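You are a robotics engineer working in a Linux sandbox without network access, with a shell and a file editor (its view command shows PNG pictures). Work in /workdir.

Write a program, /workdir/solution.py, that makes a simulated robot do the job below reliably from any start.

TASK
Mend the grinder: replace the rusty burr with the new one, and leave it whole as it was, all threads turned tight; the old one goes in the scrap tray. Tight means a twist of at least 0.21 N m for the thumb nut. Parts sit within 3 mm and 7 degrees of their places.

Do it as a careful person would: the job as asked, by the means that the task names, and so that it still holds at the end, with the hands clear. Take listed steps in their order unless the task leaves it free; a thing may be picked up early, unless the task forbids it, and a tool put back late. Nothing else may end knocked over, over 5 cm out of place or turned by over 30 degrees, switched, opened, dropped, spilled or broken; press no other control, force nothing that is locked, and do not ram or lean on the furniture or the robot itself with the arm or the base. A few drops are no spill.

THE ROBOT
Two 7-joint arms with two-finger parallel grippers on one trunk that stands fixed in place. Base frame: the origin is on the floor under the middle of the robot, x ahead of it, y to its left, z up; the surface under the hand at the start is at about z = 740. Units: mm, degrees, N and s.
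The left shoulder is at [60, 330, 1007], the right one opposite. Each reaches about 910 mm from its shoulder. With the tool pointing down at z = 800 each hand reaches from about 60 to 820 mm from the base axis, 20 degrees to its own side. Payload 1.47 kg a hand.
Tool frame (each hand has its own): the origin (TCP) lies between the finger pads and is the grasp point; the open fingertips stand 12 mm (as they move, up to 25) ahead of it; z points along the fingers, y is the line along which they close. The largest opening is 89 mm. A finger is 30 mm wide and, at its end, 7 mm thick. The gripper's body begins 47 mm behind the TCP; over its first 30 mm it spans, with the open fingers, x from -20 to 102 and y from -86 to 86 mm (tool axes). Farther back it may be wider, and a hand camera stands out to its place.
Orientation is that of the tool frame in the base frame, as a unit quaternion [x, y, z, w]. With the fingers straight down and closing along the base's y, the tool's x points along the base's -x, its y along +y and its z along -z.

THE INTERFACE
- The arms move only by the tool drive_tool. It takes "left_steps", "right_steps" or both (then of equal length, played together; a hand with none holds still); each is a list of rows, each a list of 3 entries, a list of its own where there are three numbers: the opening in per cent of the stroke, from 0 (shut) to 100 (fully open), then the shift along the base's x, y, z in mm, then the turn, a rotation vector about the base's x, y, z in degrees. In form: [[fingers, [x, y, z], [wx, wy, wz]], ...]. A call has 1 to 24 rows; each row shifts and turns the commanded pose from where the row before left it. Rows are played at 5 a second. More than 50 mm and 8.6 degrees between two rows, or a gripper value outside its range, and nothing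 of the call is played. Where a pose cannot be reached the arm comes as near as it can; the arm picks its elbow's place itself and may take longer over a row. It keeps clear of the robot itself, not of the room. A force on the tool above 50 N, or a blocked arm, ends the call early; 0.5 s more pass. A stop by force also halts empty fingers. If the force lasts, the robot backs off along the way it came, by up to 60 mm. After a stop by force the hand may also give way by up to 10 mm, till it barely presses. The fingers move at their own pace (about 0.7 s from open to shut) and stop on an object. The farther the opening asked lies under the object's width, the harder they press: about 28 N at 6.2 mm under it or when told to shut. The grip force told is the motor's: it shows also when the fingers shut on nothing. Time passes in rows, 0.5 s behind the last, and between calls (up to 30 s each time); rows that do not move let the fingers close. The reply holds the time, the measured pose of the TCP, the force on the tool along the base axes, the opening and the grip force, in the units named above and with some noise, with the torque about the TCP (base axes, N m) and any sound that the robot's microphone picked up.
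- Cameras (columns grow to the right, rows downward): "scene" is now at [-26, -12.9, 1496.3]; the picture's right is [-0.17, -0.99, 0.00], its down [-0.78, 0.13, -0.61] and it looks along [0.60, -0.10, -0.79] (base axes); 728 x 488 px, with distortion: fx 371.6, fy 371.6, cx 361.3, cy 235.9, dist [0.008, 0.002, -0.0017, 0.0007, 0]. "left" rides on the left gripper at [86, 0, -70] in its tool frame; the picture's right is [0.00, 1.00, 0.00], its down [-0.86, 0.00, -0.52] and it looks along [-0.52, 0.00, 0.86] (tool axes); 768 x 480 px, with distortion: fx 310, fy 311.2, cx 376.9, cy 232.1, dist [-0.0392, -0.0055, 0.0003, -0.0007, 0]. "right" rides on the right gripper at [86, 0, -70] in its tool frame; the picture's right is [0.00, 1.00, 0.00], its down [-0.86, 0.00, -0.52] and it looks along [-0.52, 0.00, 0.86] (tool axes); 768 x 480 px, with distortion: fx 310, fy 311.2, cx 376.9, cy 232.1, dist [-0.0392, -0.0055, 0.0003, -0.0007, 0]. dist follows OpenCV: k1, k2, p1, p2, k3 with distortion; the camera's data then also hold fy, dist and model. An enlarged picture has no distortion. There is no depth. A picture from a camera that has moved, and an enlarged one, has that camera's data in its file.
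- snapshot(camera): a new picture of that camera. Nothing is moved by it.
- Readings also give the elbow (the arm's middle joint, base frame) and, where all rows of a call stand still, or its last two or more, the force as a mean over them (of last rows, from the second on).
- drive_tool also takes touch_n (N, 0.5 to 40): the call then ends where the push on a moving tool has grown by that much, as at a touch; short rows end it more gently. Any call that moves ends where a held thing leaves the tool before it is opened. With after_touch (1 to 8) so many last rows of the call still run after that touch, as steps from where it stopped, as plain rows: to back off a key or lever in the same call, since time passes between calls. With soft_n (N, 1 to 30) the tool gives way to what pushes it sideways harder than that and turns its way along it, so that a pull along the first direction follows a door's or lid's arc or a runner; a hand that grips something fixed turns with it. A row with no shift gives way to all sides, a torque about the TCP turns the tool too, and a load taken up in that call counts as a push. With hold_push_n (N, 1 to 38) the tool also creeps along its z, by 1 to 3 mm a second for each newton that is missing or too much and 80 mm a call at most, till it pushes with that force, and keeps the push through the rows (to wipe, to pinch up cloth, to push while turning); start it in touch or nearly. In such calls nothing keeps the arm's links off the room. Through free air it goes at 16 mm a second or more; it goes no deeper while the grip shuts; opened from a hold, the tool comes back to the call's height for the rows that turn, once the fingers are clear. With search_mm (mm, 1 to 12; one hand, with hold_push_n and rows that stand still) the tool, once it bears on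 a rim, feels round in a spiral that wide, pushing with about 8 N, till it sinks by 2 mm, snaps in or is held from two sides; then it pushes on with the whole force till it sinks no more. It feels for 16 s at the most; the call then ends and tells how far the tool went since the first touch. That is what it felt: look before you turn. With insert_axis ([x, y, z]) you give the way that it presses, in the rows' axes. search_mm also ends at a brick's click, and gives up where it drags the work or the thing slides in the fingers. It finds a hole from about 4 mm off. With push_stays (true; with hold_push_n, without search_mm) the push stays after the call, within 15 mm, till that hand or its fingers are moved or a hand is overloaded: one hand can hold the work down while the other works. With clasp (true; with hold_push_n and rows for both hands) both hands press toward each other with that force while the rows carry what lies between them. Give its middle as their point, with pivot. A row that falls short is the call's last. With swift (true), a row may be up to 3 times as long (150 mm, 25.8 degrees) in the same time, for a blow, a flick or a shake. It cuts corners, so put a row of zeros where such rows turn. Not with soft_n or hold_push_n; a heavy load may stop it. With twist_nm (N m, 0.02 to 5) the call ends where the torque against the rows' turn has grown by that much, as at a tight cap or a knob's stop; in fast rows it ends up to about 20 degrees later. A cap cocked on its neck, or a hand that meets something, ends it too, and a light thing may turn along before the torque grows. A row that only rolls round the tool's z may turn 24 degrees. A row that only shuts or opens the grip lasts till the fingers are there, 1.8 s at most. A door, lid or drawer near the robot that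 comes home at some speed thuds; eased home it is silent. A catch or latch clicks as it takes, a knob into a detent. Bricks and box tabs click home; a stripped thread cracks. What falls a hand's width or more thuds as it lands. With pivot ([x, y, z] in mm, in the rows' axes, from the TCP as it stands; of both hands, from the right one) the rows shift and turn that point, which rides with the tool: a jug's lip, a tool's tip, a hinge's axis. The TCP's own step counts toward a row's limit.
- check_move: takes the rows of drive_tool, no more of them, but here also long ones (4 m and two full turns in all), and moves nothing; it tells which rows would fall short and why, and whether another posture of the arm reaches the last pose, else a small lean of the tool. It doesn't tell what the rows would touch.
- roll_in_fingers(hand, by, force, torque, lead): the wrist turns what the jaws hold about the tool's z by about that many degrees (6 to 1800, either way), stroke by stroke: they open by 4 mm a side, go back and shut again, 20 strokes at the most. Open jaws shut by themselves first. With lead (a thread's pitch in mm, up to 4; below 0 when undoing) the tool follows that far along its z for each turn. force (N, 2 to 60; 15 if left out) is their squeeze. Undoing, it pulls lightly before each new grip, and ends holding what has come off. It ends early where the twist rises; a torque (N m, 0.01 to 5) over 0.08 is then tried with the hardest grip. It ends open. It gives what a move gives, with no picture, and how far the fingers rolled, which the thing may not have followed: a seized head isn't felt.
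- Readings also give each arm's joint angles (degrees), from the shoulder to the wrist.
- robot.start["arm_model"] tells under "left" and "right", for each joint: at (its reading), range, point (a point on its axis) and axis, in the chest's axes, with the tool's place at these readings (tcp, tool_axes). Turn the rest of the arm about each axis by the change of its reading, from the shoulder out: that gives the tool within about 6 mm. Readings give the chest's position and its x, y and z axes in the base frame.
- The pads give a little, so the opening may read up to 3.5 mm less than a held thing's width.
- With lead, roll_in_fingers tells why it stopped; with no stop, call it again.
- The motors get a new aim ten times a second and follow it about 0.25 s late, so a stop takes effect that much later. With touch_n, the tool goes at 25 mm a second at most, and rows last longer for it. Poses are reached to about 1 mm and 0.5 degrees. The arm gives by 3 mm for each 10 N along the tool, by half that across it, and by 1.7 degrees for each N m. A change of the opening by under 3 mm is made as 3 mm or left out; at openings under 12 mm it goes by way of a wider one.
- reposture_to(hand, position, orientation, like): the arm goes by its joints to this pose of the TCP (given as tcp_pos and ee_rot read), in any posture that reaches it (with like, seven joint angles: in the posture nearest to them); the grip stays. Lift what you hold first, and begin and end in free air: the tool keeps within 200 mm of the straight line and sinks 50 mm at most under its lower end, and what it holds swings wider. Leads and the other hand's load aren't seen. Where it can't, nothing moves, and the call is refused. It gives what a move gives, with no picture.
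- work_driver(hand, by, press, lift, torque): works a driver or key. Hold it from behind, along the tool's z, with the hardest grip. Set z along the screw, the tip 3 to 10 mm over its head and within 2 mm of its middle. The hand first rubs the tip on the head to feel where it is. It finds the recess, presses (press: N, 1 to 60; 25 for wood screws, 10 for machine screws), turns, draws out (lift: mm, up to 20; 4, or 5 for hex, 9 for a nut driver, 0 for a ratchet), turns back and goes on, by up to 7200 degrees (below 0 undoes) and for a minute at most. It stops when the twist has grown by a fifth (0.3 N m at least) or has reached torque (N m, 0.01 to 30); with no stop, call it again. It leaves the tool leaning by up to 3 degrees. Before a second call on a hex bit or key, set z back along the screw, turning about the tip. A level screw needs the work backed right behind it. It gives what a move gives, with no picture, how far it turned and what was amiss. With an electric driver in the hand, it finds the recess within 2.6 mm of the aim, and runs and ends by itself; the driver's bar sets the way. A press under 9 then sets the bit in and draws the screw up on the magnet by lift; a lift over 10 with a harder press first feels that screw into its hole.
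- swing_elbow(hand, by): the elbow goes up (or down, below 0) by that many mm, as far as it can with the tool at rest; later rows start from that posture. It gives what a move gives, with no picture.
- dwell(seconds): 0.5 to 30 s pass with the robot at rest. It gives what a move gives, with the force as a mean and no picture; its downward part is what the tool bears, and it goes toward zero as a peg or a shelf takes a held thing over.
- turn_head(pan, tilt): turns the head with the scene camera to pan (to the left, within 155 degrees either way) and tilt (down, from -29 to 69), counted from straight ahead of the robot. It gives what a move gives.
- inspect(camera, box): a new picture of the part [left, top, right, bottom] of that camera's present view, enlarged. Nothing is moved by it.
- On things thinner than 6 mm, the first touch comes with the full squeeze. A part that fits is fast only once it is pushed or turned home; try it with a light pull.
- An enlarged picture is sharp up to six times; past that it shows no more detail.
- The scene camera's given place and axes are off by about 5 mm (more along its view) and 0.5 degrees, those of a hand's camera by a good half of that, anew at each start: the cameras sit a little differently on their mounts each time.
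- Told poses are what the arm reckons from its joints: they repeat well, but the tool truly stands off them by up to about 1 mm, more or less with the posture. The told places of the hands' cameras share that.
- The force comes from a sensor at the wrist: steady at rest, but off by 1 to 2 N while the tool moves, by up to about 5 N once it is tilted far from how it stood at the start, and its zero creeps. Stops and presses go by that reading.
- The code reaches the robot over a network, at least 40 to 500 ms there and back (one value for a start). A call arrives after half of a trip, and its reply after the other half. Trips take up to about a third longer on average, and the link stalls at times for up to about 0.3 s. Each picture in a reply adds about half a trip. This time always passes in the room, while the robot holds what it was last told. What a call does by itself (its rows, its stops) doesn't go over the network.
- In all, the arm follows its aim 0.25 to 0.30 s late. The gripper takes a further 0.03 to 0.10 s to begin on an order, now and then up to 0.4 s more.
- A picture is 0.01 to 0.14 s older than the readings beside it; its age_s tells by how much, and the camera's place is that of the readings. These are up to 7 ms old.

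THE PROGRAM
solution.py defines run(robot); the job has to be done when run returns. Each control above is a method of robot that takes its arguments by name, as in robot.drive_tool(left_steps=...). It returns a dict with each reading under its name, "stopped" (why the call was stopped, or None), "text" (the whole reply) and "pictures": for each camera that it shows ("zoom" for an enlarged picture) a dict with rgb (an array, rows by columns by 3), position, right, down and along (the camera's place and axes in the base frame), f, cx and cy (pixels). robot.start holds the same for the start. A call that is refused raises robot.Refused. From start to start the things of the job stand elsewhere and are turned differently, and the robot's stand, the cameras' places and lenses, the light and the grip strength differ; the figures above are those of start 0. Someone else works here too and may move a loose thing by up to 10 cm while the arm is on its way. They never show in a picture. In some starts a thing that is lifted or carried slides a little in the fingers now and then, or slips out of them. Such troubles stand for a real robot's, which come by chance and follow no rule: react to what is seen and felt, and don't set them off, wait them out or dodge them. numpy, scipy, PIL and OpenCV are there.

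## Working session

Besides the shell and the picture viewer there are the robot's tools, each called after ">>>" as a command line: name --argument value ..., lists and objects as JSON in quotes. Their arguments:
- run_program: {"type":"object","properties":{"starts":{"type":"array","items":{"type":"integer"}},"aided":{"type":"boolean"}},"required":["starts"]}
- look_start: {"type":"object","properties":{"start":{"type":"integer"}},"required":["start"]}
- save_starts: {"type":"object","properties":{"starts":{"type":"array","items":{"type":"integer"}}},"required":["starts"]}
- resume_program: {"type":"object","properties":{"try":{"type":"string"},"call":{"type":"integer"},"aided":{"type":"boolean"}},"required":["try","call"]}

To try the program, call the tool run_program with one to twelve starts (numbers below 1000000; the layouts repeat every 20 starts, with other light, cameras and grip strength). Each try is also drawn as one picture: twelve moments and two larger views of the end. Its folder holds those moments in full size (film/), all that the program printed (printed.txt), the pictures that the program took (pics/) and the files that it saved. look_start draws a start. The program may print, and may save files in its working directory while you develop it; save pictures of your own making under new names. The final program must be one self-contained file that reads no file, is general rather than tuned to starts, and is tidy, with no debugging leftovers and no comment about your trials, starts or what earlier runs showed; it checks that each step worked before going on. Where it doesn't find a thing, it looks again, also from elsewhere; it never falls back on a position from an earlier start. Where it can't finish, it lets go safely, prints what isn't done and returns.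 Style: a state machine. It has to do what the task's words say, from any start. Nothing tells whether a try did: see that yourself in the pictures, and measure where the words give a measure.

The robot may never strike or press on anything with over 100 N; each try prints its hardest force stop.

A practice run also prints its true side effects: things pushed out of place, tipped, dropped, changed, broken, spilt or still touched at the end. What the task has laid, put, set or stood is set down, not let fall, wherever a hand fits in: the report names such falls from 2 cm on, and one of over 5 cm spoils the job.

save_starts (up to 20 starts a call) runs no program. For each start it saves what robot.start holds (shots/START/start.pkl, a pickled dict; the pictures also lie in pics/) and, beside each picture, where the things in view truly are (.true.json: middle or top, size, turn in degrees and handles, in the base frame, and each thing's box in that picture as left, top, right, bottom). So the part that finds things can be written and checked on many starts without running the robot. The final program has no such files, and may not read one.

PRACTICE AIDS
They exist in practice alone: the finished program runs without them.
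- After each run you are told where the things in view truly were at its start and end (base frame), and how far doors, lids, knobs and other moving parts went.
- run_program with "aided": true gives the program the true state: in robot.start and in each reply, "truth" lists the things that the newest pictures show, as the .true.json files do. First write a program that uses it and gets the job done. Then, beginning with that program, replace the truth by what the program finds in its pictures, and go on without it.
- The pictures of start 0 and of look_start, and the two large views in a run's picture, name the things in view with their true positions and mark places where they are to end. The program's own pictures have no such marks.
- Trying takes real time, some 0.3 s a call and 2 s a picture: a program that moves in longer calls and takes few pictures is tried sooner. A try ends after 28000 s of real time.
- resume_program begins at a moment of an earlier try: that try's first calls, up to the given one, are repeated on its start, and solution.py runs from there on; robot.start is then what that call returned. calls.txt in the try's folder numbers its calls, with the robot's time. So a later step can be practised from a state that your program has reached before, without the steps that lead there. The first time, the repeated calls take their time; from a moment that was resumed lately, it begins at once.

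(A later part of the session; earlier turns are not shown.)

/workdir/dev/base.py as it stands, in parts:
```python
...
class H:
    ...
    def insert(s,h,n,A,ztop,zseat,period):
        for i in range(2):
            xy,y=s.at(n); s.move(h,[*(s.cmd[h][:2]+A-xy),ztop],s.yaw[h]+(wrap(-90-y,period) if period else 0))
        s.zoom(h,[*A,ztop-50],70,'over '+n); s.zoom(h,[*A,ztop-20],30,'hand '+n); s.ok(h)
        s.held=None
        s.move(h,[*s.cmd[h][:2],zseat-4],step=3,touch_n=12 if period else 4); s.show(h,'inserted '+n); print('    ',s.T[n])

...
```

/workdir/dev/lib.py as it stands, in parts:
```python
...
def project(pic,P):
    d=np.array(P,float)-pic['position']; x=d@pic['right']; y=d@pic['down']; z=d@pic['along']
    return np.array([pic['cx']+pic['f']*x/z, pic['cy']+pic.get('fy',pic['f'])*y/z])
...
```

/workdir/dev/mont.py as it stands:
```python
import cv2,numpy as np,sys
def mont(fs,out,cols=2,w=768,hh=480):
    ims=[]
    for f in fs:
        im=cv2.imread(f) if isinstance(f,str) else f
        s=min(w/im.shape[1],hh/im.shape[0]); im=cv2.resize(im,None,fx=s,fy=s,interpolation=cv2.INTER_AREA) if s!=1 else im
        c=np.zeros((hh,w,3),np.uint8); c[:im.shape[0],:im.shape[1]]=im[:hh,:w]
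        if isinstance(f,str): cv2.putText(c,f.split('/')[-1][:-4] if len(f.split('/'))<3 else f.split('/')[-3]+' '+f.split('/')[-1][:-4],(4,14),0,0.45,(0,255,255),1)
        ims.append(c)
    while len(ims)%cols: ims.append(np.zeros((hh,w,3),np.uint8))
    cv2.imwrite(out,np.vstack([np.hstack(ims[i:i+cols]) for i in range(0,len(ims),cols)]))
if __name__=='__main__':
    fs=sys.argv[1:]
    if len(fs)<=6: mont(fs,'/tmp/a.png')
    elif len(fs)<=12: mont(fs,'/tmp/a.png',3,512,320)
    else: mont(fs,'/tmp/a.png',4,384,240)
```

View /tmp/b.png

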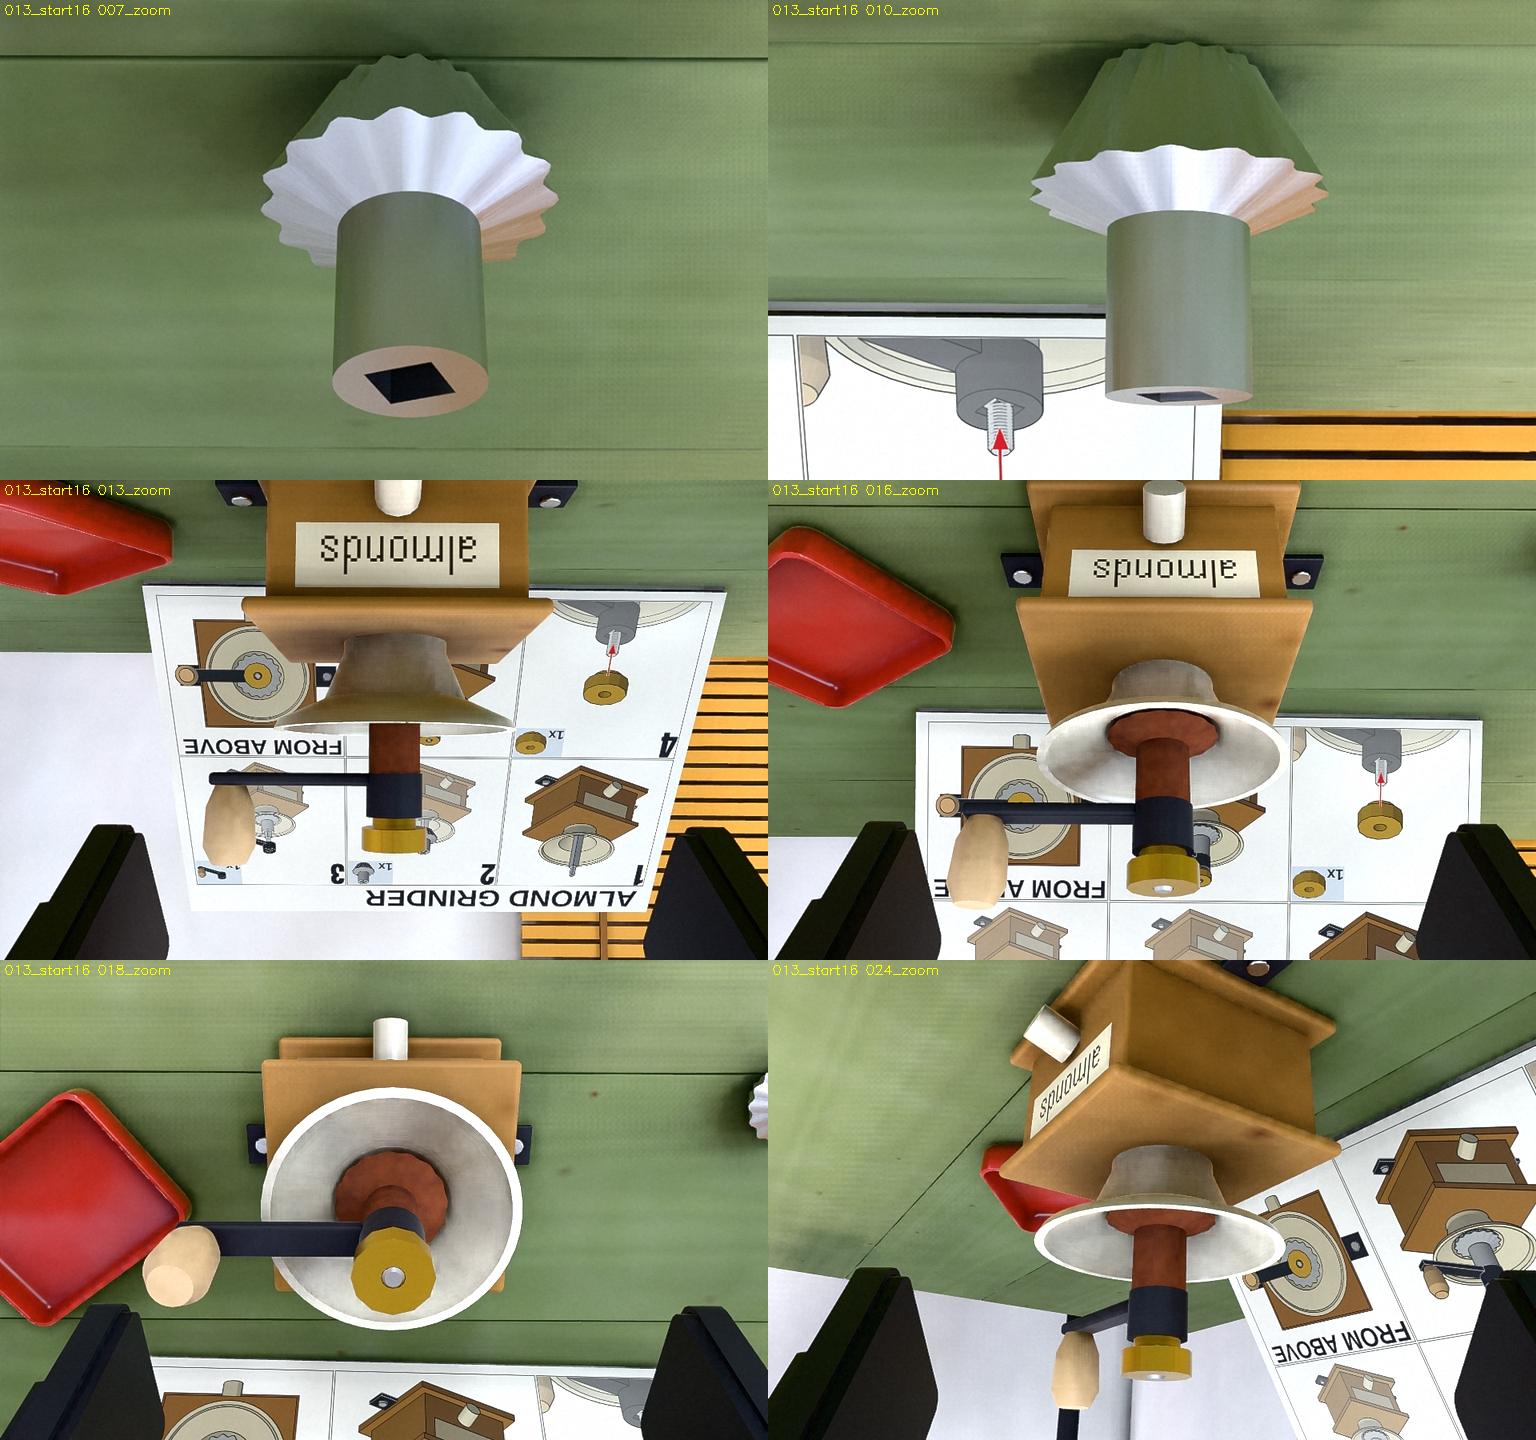

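View /tmp/a.png

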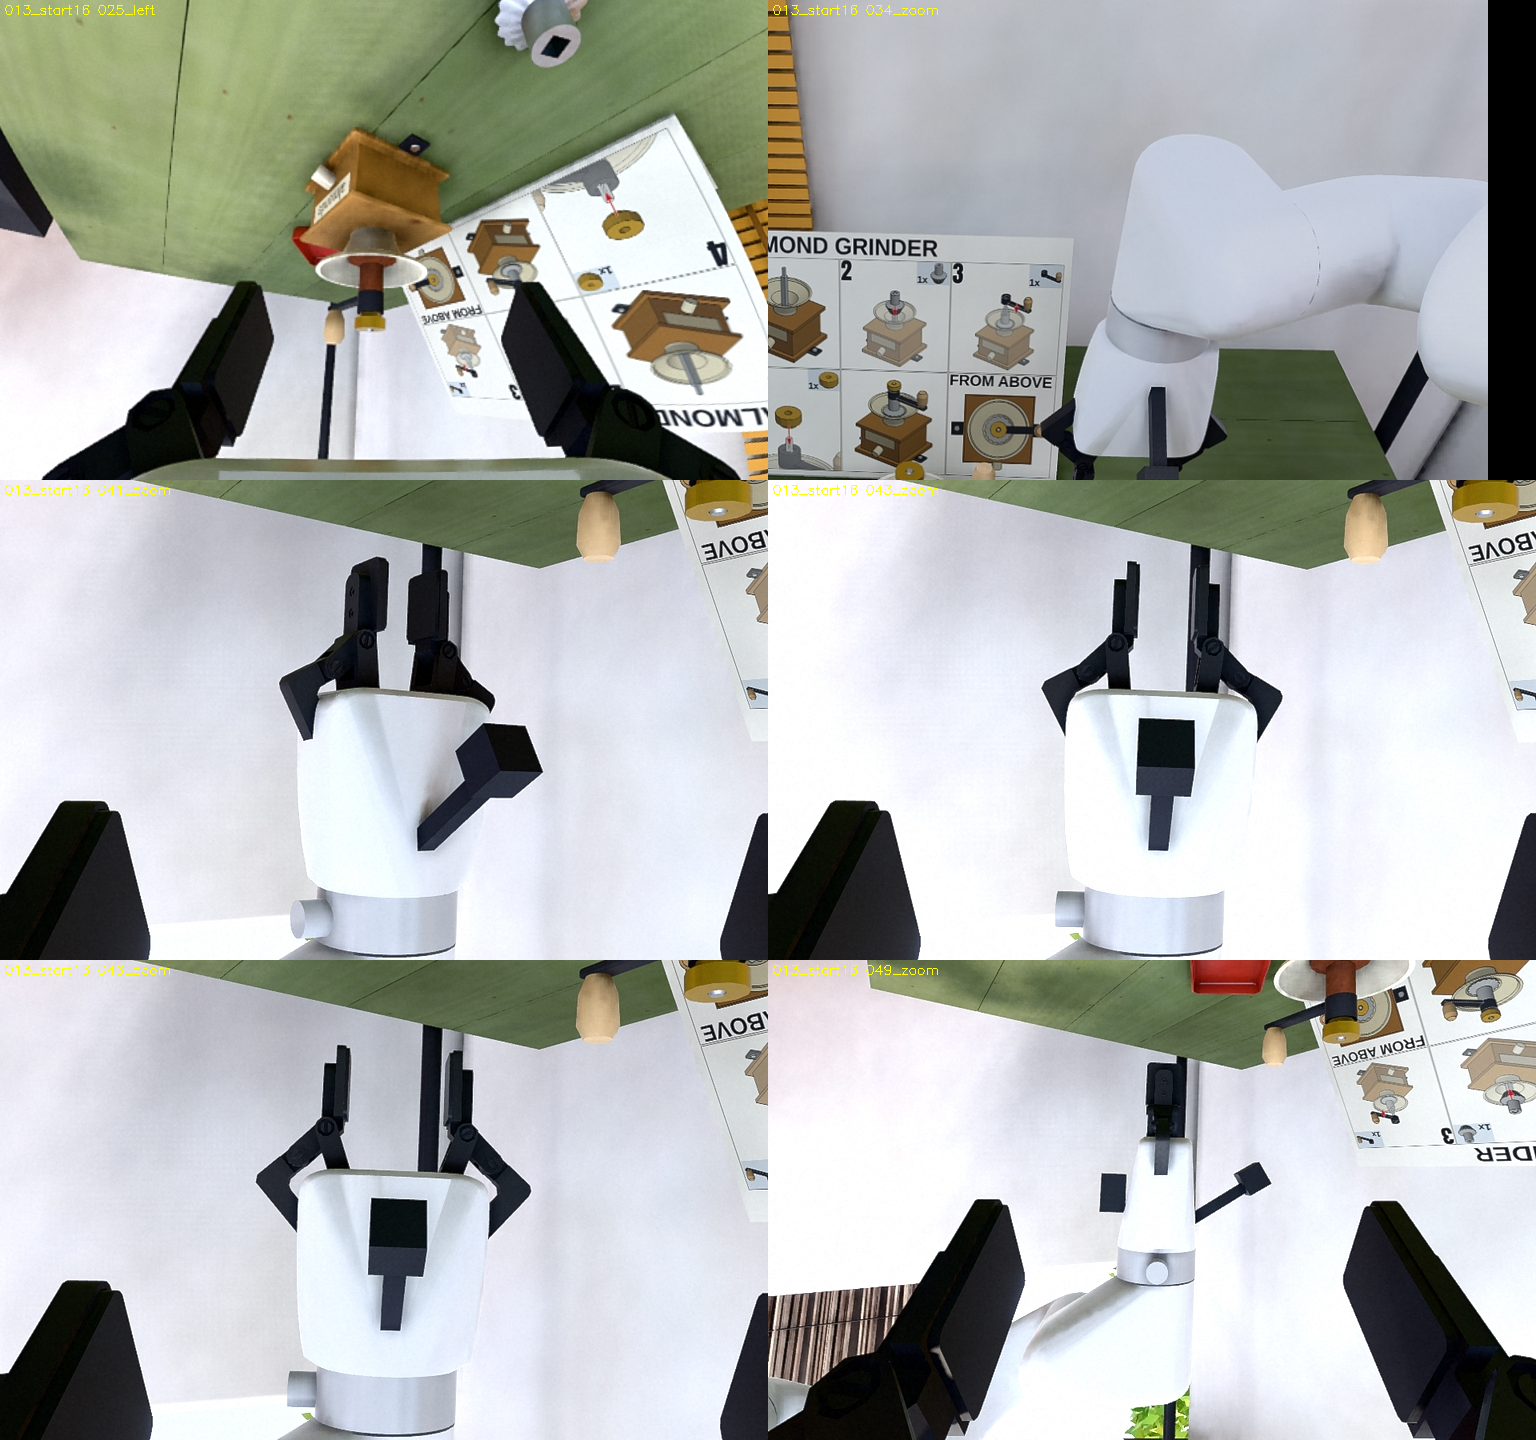

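```bash
cd /workdir; mkdir -p src; cat > src/a_geometry.py <<'EOF'
# ----------------------------------------------------------------------------- geometry

X, Y, Z = np.eye(3)


def unit(v):
    return v / np.maximum(np.linalg.norm(v, axis=-1, keepdims=True), 1e-9)


def wrap(angle, period=360.0):
    return (angle + period / 2) % period - period / 2


def turn(axis, degrees):
    return Rotation.from_rotvec(np.asarray(axis, float) * degrees, degrees=True).as_matrix()


def rotvec(matrix):
    return Rotation.from_matrix(matrix).as_rotvec(degrees=True)


def heading(v):
    return np.degrees(np.arctan2(v[1], v[0]))


def bearing(degrees):
    return turn(Z, degrees)[:, 0]


def angle_between(a, b):
    return np.degrees(np.arccos(np.clip(unit(a) @ unit(b), -1, 1)))


def swing(a, b):
    """The shortest rotation that takes direction a to direction b."""
    return turn(unit(np.cross(a, b)), angle_between(a, b))


def at_height(p, z):
    return np.array([p[0], p[1], z], float)


def apart(a, b):
    """Distance in the plane of the table."""
    return float(np.hypot(a[0] - b[0], a[1] - b[1]))


class Pose:
    """A rigid placement: rotation R and origin t."""

    def __init__(self, t=(0, 0, 0), R=np.eye(3)):
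        self.t, self.R = np.array(t, float), np.array(R, float)

    def __matmul__(self, other):
        return Pose(self.R @ other.t + self.t, self.R @ other.R)

    def __call__(self, points):
        return np.asarray(points, float) @ self.R.T + self.t

    def inverse(self):
        return Pose(-self.R.T @ self.t, self.R.T)

    def shifted(self, by):
        return Pose(self.t + by, self.R)

    def nudged(self, step, about):
        """Shifted by step[:3] and turned by step[3:] (radians) about a point."""
        R = Rotation.from_rotvec(step[3:]).as_matrix()
        return Pose(R @ (self.t - about) + about + step[:3], R @ self.R)

    @property
    def axis(self):
        return self.R[:, 2]

    @property
    def tilt(self):
        return angle_between(self.axis, Z)

    @property
    def yaw(self):
        return heading(self.R[:, 0])


def upright(p, yaw=0.0):
    return Pose(p, turn(Z, yaw))


class Shape:
    """A rigid thing: the edges that show in pictures, its convex solids and its surface."""

    def __init__(self, spacing=1.5):
        self.spacing = spacing
        self.points, self.tangents = np.zeros((0, 3)), np.zeros((0, 3))
        self.surface = np.zeros((0, 3))
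        self.cones, self.solids = [], []

    def line(self, a, b):
        a, b = np.array(a, float), np.array(b, float)
        n = max(1, round(np.linalg.norm(b - a) / self.spacing))
        self.points = np.vstack([self.points, a + np.outer((np.arange(n) + 0.5) / n, b - a)])
        self.tangents = np.vstack([self.tangents, np.tile(unit(b - a), (n, 1))])

    def loop(self, corners):
        for a, b in zip(corners, np.roll(corners, -1, axis=0)):
            self.line(a, b)

    def circle(self, r, z, x=0.0):
        n = max(16, round(2 * np.pi * r / self.spacing))
        self.loop(polygon(r / np.cos(np.pi / n), z, n) + x * X)

    def solid(self, lower, upper, hollow=False):
        """The convex body between two like rings of corners."""
        planes = ConvexHull(np.vstack([lower, upper])).equations
        self.solids.append((np.unique(planes.round(4), axis=0), hollow))
        lower, upper = (self._dense(ring) for ring in (lower, upper)) if False else (lower, upper)
        step = 2 * self.spacing
        patches = [(lower, upper)]
        if not hollow:
            patches += [(ring, np.tile(ring.mean(0), (len(ring), 1))) for ring in (lower, upper)]
        for a, b in patches:
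            rungs = int(np.linalg.norm(b - a, axis=1).max() / step) + 2
            for ring in np.linspace(a, b, rungs):
                ahead = np.roll(ring, -1, axis=0)
                n = int(np.linalg.norm(ahead - ring, axis=1).max() / step) + 1
                self.surface = np.vstack([self.surface, *np.linspace(ring, ahead, n, endpoint=False)])

    def lathe(self, profile, x=0.0, hollow=False, outline=True):
        """A body of revolution through the (radius, height) pairs of its profile."""
        for (r0, z0), (r1, z1) in zip(profile, profile[1:]):
            self.solid(polygon(r0, z0, 20) + x * X, polygon(r1, z1, 20) + x * X, hollow)
            if outline:
                self.cones.append((x, r0, z0, r1, z1))

    def box(self, low, high, outline=True):
        (x0, y0, z0), (x1, y1, z1) = low, high
        lower, upper = (np.array([[x0, y0, z], [x1, y0, z], [x1, y1, z], [x0, y1, z]], float) for z in (z0, z1))
        self.solid(lower, upper)
        if outline:
            self.loop(lower)
            self.loop(upper)

    @property
    def middle(self):
        return (self.surface.min(0) + self.surface.max(0)) / 2

    def outline(self, eye):
        """Edge points and tangents that are not hidden by the shape itself, seen from eye."""
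        points, tangents = [self.points], [self.tangents]
        for x, r0, z0, r1, z1 in self.cones:
            e = eye - x * X
            reach = (r0 + (r1 - r0) * (e[2] - z0) / (z1 - z0)) / max(np.hypot(e[0], e[1]), 1e-6)
            if abs(reach) < 1:
                n = max(1, round(np.hypot(r1 - r0, z1 - z0) / self.spacing))
                for side in (-1, 1):
                    angle = np.arctan2(e[1], e[0]) + side * np.arccos(reach)
                    out = np.array([np.cos(angle), np.sin(angle), 0])
                    a, b = x * X + r0 * out + z0 * Z, x * X + r1 * out + z1 * Z
                    points.append(a + np.outer((np.arange(n) + 0.5) / n, b - a))
                    tangents.append(np.tile(unit(b - a), (n, 1)))
        points, tangents = np.vstack(points), np.vstack(tangents)
        seen = ~self.hides(points, eye)
        return points[seen], tangents[seen]

    def hides(self, points, eye):
        """Which points lie behind the shape, seen from eye (all in the shape's frame)."""
        hidden = np.zeros(len(points), bool)
        for planes, hollow in self.solids:
            room = -planes[:, 3] - points @ planes[:, :3].T - 0.12
            rate = (eye - points) @ planes[:, :3].T
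            t = room / np.where(np.abs(rate) < 1e-9, 1e-9, rate)
            enter = np.maximum(np.where(rate < -1e-9, t, 0).max(1), 0)
            crossed = enter < np.where(rate >= -1e-9, t, 1).min(1)
            hidden |= crossed & (room.min(1) < -1) if hollow else crossed
        return hidden


def polygon(r, z, n, phase=0.0):
    angles = np.radians(phase) + np.arange(n) * 2 * np.pi / n
    return np.stack([r * np.cos(angles), r * np.sin(angles), np.full(n, float(z))], axis=1)


def square(side, z):
    return polygon(side / np.sqrt(2), z, 4, 45)
EOF
sed -i '/self._dense/d' src/a_geometry.py
cat > src/0_head.py <<'EOF'
"""Mend the grinder: swap the rusty burr for the new one and put everything back, tight."""

import cv2
import numpy as np
from scipy.spatial import ConvexHull
from scipy.spatial.transform import Rotation

EOF
cat > src/c_vision.py <<'EOF'
# ----------------------------------------------------------------------------- vision

class Mount:
    """The correction to a camera's told place and axes, in the camera's own frame."""

    def __init__(self, shift_mm, turn_deg):
        self.correction = Pose()
        self.spread = np.r_[[shift_mm] * 3, [np.radians(turn_deg)] * 3]


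class View:
    """An undistorted picture with its camera, and the things that may stand in the way."""

    def __init__(self, picture, mount, screens=()):
        self.rgb = np.asarray(picture["rgb"])[:, :, :3]
        self.f, self.centre = picture["f"], np.array([picture["cx"], picture["cy"]])
        axes = Rotation.from_matrix(np.array([picture[k] for k in ("right", "down", "along")]).T)
        self.told = Pose(picture["position"], axes.as_matrix()).inverse()
        self.mount, self.screens = mount, list(screens)
        self._slopes = {}

    @property
    def to_camera(self):
        return self.mount.correction @ self.told

    @property
    def eye(self):
        return self.to_camera.inverse().t

    def project(self, points):
        p = self.to_camera(points)
        return self.centre + self.f * p[..., :2] / np.maximum(p[..., 2:], 1.0)

    def scale(self, point):
        """Pixels to the millimetre at a point."""
        return self.f / max(self.to_camera(point)[2], 1.0)

    def on_plane(self, pixels, z):
        """Where the rays through pixels meet the level z."""
        flat = (np.asarray(pixels, float) - self.centre) / self.f
        rays = np.concatenate([flat, np.ones_like(flat[..., :1])], axis=-1) @ self.to_camera.R
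        return self.eye + rays * (z - self.eye[2]) / np.minimum(rays[..., 2:], -1e-6)

    def inside(self, pixels, margin=3):
        size = np.array(self.rgb.shape[1::-1])
        return np.all((pixels > margin) & (pixels < size - 1 - margin), axis=-1)

    def slopes(self, blur):
        """Colour structure tensor (xx, yy, xy) at a blur, and the level of its noise."""
        blur = 2 ** (round(2 * np.log2(max(blur, 1.0))) / 2)
        if blur not in self._slopes:
            image = cv2.GaussianBlur(np.sqrt(self.rgb.astype(np.float32) + 12), (0, 0), blur)
            gx, gy = (cv2.Sobel(image, cv2.CV_32F, *order, scale=blur / 8) for order in ((1, 0), (0, 1)))
            tensor = np.dstack([(gx * gx).sum(2), (gy * gy).sum(2), (gx * gy).sum(2)])
            floor = np.percentile(tensor[::4, ::4, 0] + tensor[::4, ::4, 1], 35)
            self._slopes[blur] = tensor, 5 * float(floor) + 0.006
        return self._slopes[blur]

    def edges(self, shape, pose):
        """The shape's edge points in view: places in the room, pixels and normals."""
        eye = self.eye
        points, tangents = shape.outline(pose.inverse()(eye))
        points, tangents = pose(points), tangents @ pose.R.T
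        pixels = self.project(points)
        along = self.project(points + 0.1 * tangents) - pixels
        seen = self.inside(pixels) & (np.linalg.norm(along, axis=1) > 0.02 * self.scale(pose.t))
        for screen, place in self.screens:
            back = place.inverse()
            seen[seen] = ~screen.hides(back(points[seen]), back(eye))
        return points[seen], pixels[seen], unit(along[seen])[:, ::-1] * [1, -1]

    def probe(self, pixels, normals, reach, blur):
        """Along each normal, the offset of the likeliest edge within reach, and its clarity."""
        tensor, noise = self.slopes(blur)
        step = max(0.5, blur / 2)
        offsets = np.arange(-np.ceil(reach / step) - 1, np.ceil(reach / step) + 2) * step
        grid = (pixels[:, None] + offsets[:, None] * normals[:, None]).astype(np.float32)
        t = cv2.remap(tensor, grid, None, cv2.INTER_LINEAR)
        nx, ny = normals[:, :1], normals[:, 1:]
        across = np.maximum(t[..., 0] * nx * nx + t[..., 1] * ny * ny + 2 * t[..., 2] * nx * ny, 0)
        clarity = across / (across + 8 * np.maximum(t[..., 0] + t[..., 1] - across, 0) + noise)
        slope = np.sqrt(across)
        before, here, after = slope[:, :-2], slope[:, 1:-1], slope[:, 2:]
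        merit = (here >= before) * (here > after) * clarity[:, 1:-1] * np.exp(-(offsets[1:-1] / reach) ** 2)
        best = merit.argmax(1)
        a, b, c = (s[np.arange(len(best)), best] for s in (before, here, after))
        fine = np.clip((a - c) / np.minimum(2 * (a - 2 * b + c), -1e-9), -0.5, 0.5)
        found = merit.max(1) > 0
        return offsets[1:-1][best] + fine * step, found * clarity[np.arange(len(best)), best + 1]


def spread_of(shift, rise, tilt, yaw):
    """How far a pose may be off: sideways and up in mm, in tilt and yaw in degrees."""
    return np.r_[shift, shift, rise, np.radians([tilt, tilt, yaw])]


def fit(shape, pose, views, spread, reaches=(3, 2, 1.2, 0.8, 0.5, 0.4), mount=None):
    """Slides a shape's outline onto the edges in the views; gives the pose and how well it fits.

    With mount, that camera's correction is estimated along with the pose.
    """
    spreads = np.r_[spread, mount.spread if mount else np.full(6, 1e-6)]
    moved = np.zeros(12)
    for reach in reaches:
        middle = pose(shape.middle)
        rows, errors, weights = [], [], []
        for view in views:
            points, pixels, normals = view.edges(shape, pose)
            if len(points) < 8:
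                continue
            scale = view.scale(middle)
            offset, clarity = view.probe(pixels, normals, max(reach * scale, 1.5), 0.25 * reach * scale)
            p = view.to_camera(points)
            pull = np.c_[normals, -(normals * p[:, :2]).sum(1) / p[:, 2]] * view.f / p[:, 2:] / scale
            room = pull @ view.to_camera.R
            rows.append(np.c_[room, np.cross(points - middle, room), pull, np.cross(p, pull)])
            errors.append(offset / scale)
            weights.append(clarity * min(scale, 3.0) / 3)
        if not rows:
            return pose, 0.0
        rows, errors, weights = np.vstack(rows), np.concatenate(errors), np.concatenate(weights)
        step = np.zeros(12)
        for _ in range(4):
            w = weights / (1 + ((errors - rows @ step) / (0.4 * reach)) ** 2) ** 2 / (0.6 * reach + 0.2) ** 2
            normal = (rows.T * w) @ rows + np.diag(spreads ** -2)
            step = np.linalg.solve(normal, (rows.T * w) @ errors - moved / spreads ** 2)
        moved += step
        pose = pose.nudged(step[:6], middle)
        if mount:
            mount.correction = mount.correction.nudged(step[6:], np.zeros(3))
    return pose, agreement(shape, pose, views)


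def agreement(shape, pose, views):
    """The share of the shape's outline that lies on edges in the views."""
    total, count = 0.0, 0
    for view in views:
        _, pixels, normals = view.edges(shape, pose)
        if len(pixels):
            scale = view.scale(pose(shape.middle))
            slack = max(0.45 * scale, 1.0)
            offset, clarity = view.probe(pixels, normals, 2 * slack, 0.2 * scale)
            total += np.sum(clarity * np.exp(-0.5 * (offset / slack) ** 2))
        count += max(len(pixels), len(shape.points) // 5)
    return total / count
EOF
cat > dev/tools.py <<'EOF'
import sys,glob,pickle,json,cv2,numpy as np,time
sys.path.insert(0,'/workdir/dev')
from mont import mont
def load_src():
    ns={}
    exec(compile(''.join(open(f).read()+'\n\n' for f in sorted(glob.glob('/workdir/src/*.py'))),'src','exec'),ns)
    return ns
def loadlog(d):
    L=pickle.load(open(d+'/log.pkl','rb'))
    for e in L: e['pic']['rgb']=cv2.imdecode(e['pic']['rgb'],1)
    return L
def loadpic(f):
    p=json.load(open(f[:-4]+'.json')); p={k:(np.array(v) if isinstance(v,list) else v) for k,v in p.items()}
    p['rgb']=cv2.imread(f)[:,:,::-1].copy(); return p
def draw(view,items,text='',col=(255,0,255)):
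    im=view.rgb[:,:,::-1].copy()
    for shape,pose in items:
        _,px,n=view.edges(shape,pose)
        for p in px: cv2.circle(im,(int(p[0]*8),int(p[1]*8)),8,col,-1,cv2.LINE_AA,3)
    if text: cv2.putText(im,text,(5,25),0,0.7,(0,255,255),2)
    return im
EOF
cat > dev/dims.py <<'EOF'
from tools import *
globals().update(load_src())
from scipy.optimize import least_squares
def burr(d,teeth=True):
    s=Shape(1.0)
    s.lathe([(d['foot']-0.7,0),(d['rim']-d['amp'],d['zr']),(d['neck'],d['zs'])],outline=False)
    s.cones.append((0,d['foot']+.3,0,d['rim']+d['amp']*.7,d['zr']))
    s.lathe([(d['neck'],d['zs']),(d['neck'],56)])
    s.circle(d['neck'],56); s.circle(d['neck'],d['zs']); s.circle(d['foot'],0)
    s.loop(square(d['bore'],56))
    ring=polygon(1,0,96); a=np.arange(96)*2*np.pi/96
    s.loop(ring*(d['rim']+d['amp']*np.cos(16*a))[:,None]+d['zr']*Z)
    return s
def fitdims(make,d,free,pose,views,spread,mount,n=4):
    for it in range(n):
        sh=make(d)
        pose,sc=fit(sh,pose,views,spread,mount=mount,reaches=(3,2,1.2,.8,.5) if it==0 else (.8,.5,.4))
        for k in free:
            best=[]
            for dv in np.arange(-8,9)*(0.4 if it<1 else 0.12 if it<3 else .05):
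                e=dict(d); e[k]+=dv
                best.append((agreement(make(e),pose,views),dv))
            d[k]=round(d[k]+max(best)[1],2)
        print(it,round(sc,3),d,pose.t.round(2),round(pose.yaw,1),round(pose.tilt,2), mount.correction.t.round(2) if mount else '')
    return pose
if __name__=='__main__':
    L=loadlog('/workdir/runs/013_start16')
    m=Mount(3,.4)
    V=[View(e['pic'],m) for e in L if e['tag']=='burr side']
    d=dict(foot=12.5,rim=24.3,amp=1.2,zr=22,zs=28,neck=12,bore=10.8)
    p=fitdims(burr,d,list(d),upright([540,262,740],22),V,spread_of(3,3,.2,5),m)
    mont([draw(v,[(burr(d),p)]) for v in V],'/tmp/a.png')
EOF
cd dev; time python3 dims.py
```

```text
0 0.208 {'foot': np.float64(15.7), 'rim': np.float64(27.1), 'amp': np.float64(1.2), 'zr': np.float64(22.4), 'zs': np.float64(28.0), 'neck': np.float64(8.8), 'bore': np.float64(10.8)} [541.55 262.68 738.95] 23.3 0.03 [ 0.69 -0.85 -2.36]
1 0.334 {'foot': np.float64(16.54), 'rim': np.float64(26.98), 'amp': np.float64(1.08), 'zr': np.float64(22.4), 'zs': np.float64(27.04), 'neck': np.float64(8.8), 'bore': np.float64(10.92)} [541.53 262.71 739.16] 23.1 0.01 [ 0.71 -0.85 -2.58]
2 0.346 {'foot': np.float64(16.54), 'rim': np.float64(26.98), 'amp': np.float64(1.2), 'zr': np.float64(22.28), 'zs': np.float64(27.16), 'neck': np.float64(8.8), 'bore': np.float64(10.92)} [541.57 262.72 739.35] 22.9 0.04 [ 0.71 -0.81 -2.48]
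3 0.348 {'foot': np.float64(16.49), 'rim': np.float64(26.93), 'amp': np.float64(1.2), 'zr': np.float64(22.23), 'zs': np.float64(27.06), 'neck': np.float64(8.85), 'bore': np.float64(10.97)} [541.58 262.75 739.48] 22.9 0.06 [ 0.74 -0.68 -2.28]
real	0m9.486s
user	0m9.265s
sys	0m0.193s
```

View /tmp/a.png

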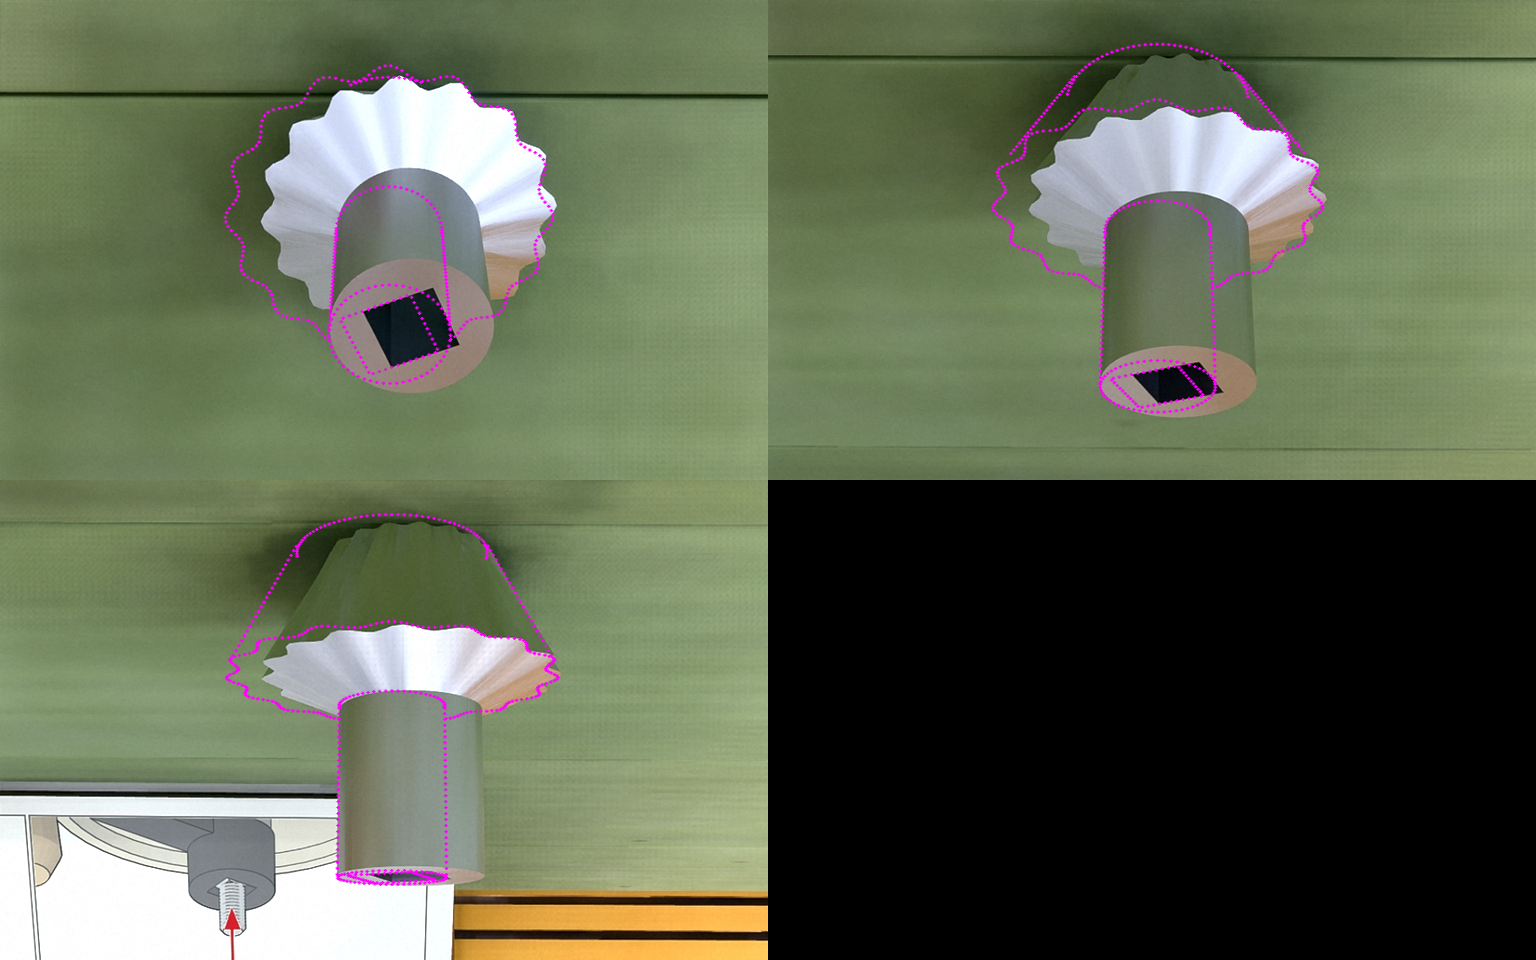

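```bash
cd /workdir; python3 - <<'EOF'
p='src/c_vision.py'; s=open(p).read()
s=s.replace('''    def edges(self, shape, pose):''','''    def grain(self, shrink):
        """Edge directions (as doubled angles, longer where clearer) of the shrunk picture."""
        if shrink not in self._grains:
            small = cv2.resize(self.rgb.astype(np.float32), None, fx=shrink, fy=shrink,
                               interpolation=cv2.INTER_AREA if shrink < 1 else cv2.INTER_LINEAR)
            tensor, noise = colour_tensor(small, 1.0)
            xx, yy, xy = np.moveaxis(tensor, 2, 0)
            self._grains[shrink] = np.dstack([xx - yy, 2 * xy]) / (xx + yy + 2 * noise)[..., None]
        return self._grains[shrink]

    def edges(self, shape, pose):''')
a=s.index('            image = cv2.GaussianBlur(np.sqrt'); b=s.index('        return self._slopes[blur]')
s=s[:a]+'            self._slopes[blur] = colour_tensor(self.rgb.astype(np.float32), blur)\n'+s[b:]
s=s.replace('''        """Colour structure tensor (xx, yy, xy) at a blur, and the level of its noise."""\n''','')
s=s.replace('self._slopes = {}','self._slopes, self._grains = {}, {}')
s=s.replace('''class Mount:''','''def colour_tensor(rgb, blur):
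    """The structure tensor (xx, yy, xy) of a picture at a blur, and the level of its noise."""
    image = cv2.GaussianBlur(np.sqrt(rgb + 12), (0, 0), blur)
    gx, gy = (cv2.Sobel(image, cv2.CV_32F, *order, scale=blur / 8) for order in ((1, 0), (0, 1)))
    tensor = np.dstack([(gx * gx).sum(2), (gy * gy).sum(2), (gx * gy).sum(2)])
    floor = np.percentile(tensor[::4, ::4, 0] + tensor[::4, ::4, 1], 35)
    return tensor, 5 * float(floor) + 0.006


class Mount:''')
s+='''

def scan(shape, poses, view, radius, cell=1.0, peaks=1):
    """Tries each pose at all level shifts within radius; gives (score, pose), the best first."""
    scale = view.scale(poses[0](shape.middle))
    shrink = 2 ** (round(-3 * np.log2(scale * cell)) / 3)
    r = int(np.ceil(radius * scale * shrink))
    field = np.pad(view.grain(shrink), ((r + 1, r + 1), (r + 1, r + 1), (0, 0)))
    windows = np.lib.stride_tricks.sliding_window_view(field, (2 * r + 1, 2 * r + 1), axis=(0, 1))
    found = []
    for pose in poses:
        _, pixels, normals = view.edges(shape, pose)
        if len(pixels) < len(shape.points) // 6:
            continue
        every = len(pixels) // 160 + 1
        (u, v), (nx, ny) = np.round((pixels[::every] + 0.5) * shrink + 0.5).astype(int).T, normals[::every].T
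        wanted = np.c_[nx * nx - ny * ny, 2 * nx * ny].astype(np.float32)
        scores = np.tensordot(wanted, windows[v, u], 2) / (len(u) + 10 / every)
        middle = pose(shape.middle)
        for _ in range(peaks):
            row, column = np.unravel_index(scores.argmax(), scores.shape)
            pixel = view.project(middle) + (np.array([column, row]) - r) / shrink
            found.append((float(scores[row, column]), pose.shifted(view.on_plane(pixel, middle[2]) - middle)))
            cv2.circle(scores, (int(column), int(row)), 6, -1.0, -1)
    return sorted(found, key=lambda entry: -entry[0])
'''
open(p,'w').write(s)
p='dev/dims.py'; s=open(p).read()
s=s.replace('''    for it in range(n):
        sh=make(d)
''','''    s0,p0=scan(make(d),[pose],views[0],10)[0]; print('scan',s0,p0.t)
    if mount: mount.correction=mount.correction.shifted(views[0].to_camera.R@(p0.t-pose.t))
    else: pose=p0
    for it in range(n):
        sh=make(d)
''').replace("round(d[k]+max(best)[1],2)","round(float(d[k]+max(best)[1]),2)").replace("0.4 if it<1","0.2 if it<1")
open(p,'w').write(s)
EOF
cd dev; time python3 dims.py
```

```text
scan 0.6771068572998047 [538.77143202 267.30473389 740.        ]
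0 0.803 {'foot': 13.5, 'rim': 24.3, 'amp': 1.2, 'zr': 22.0, 'zs': 28.0, 'neck': 12.0, 'bore': 10.6} [540.53 261.8  739.54] 26.7 0.09 [ 5.07 -1.79 -0.78]
1 0.822 {'foot': 13.5, 'rim': 24.3, 'amp': 1.2, 'zr': 22.0, 'zs': 28.0, 'neck': 12.0, 'bore': 10.72} [540.64 261.91 739.68] 26.7 0.13 [ 5.16 -2.1  -0.7 ]
2 0.822 {'foot': 13.38, 'rim': 24.3, 'amp': 1.2, 'zr': 22.0, 'zs': 28.0, 'neck': 12.0, 'bore': 10.72} [540.65 261.98 739.69] 26.8 0.16 [ 5.21 -2.12 -0.7 ]
3 0.822 {'foot': 13.43, 'rim': 24.3, 'amp': 1.2, 'zr': 22.0, 'zs': 28.05, 'neck': 12.0, 'bore': 10.72} [540.63 262.03 739.66] 26.8 0.18 [ 5.24 -2.05 -0.72]
real	0m14.397s
user	0m14.439s
sys	0m0.132s
```

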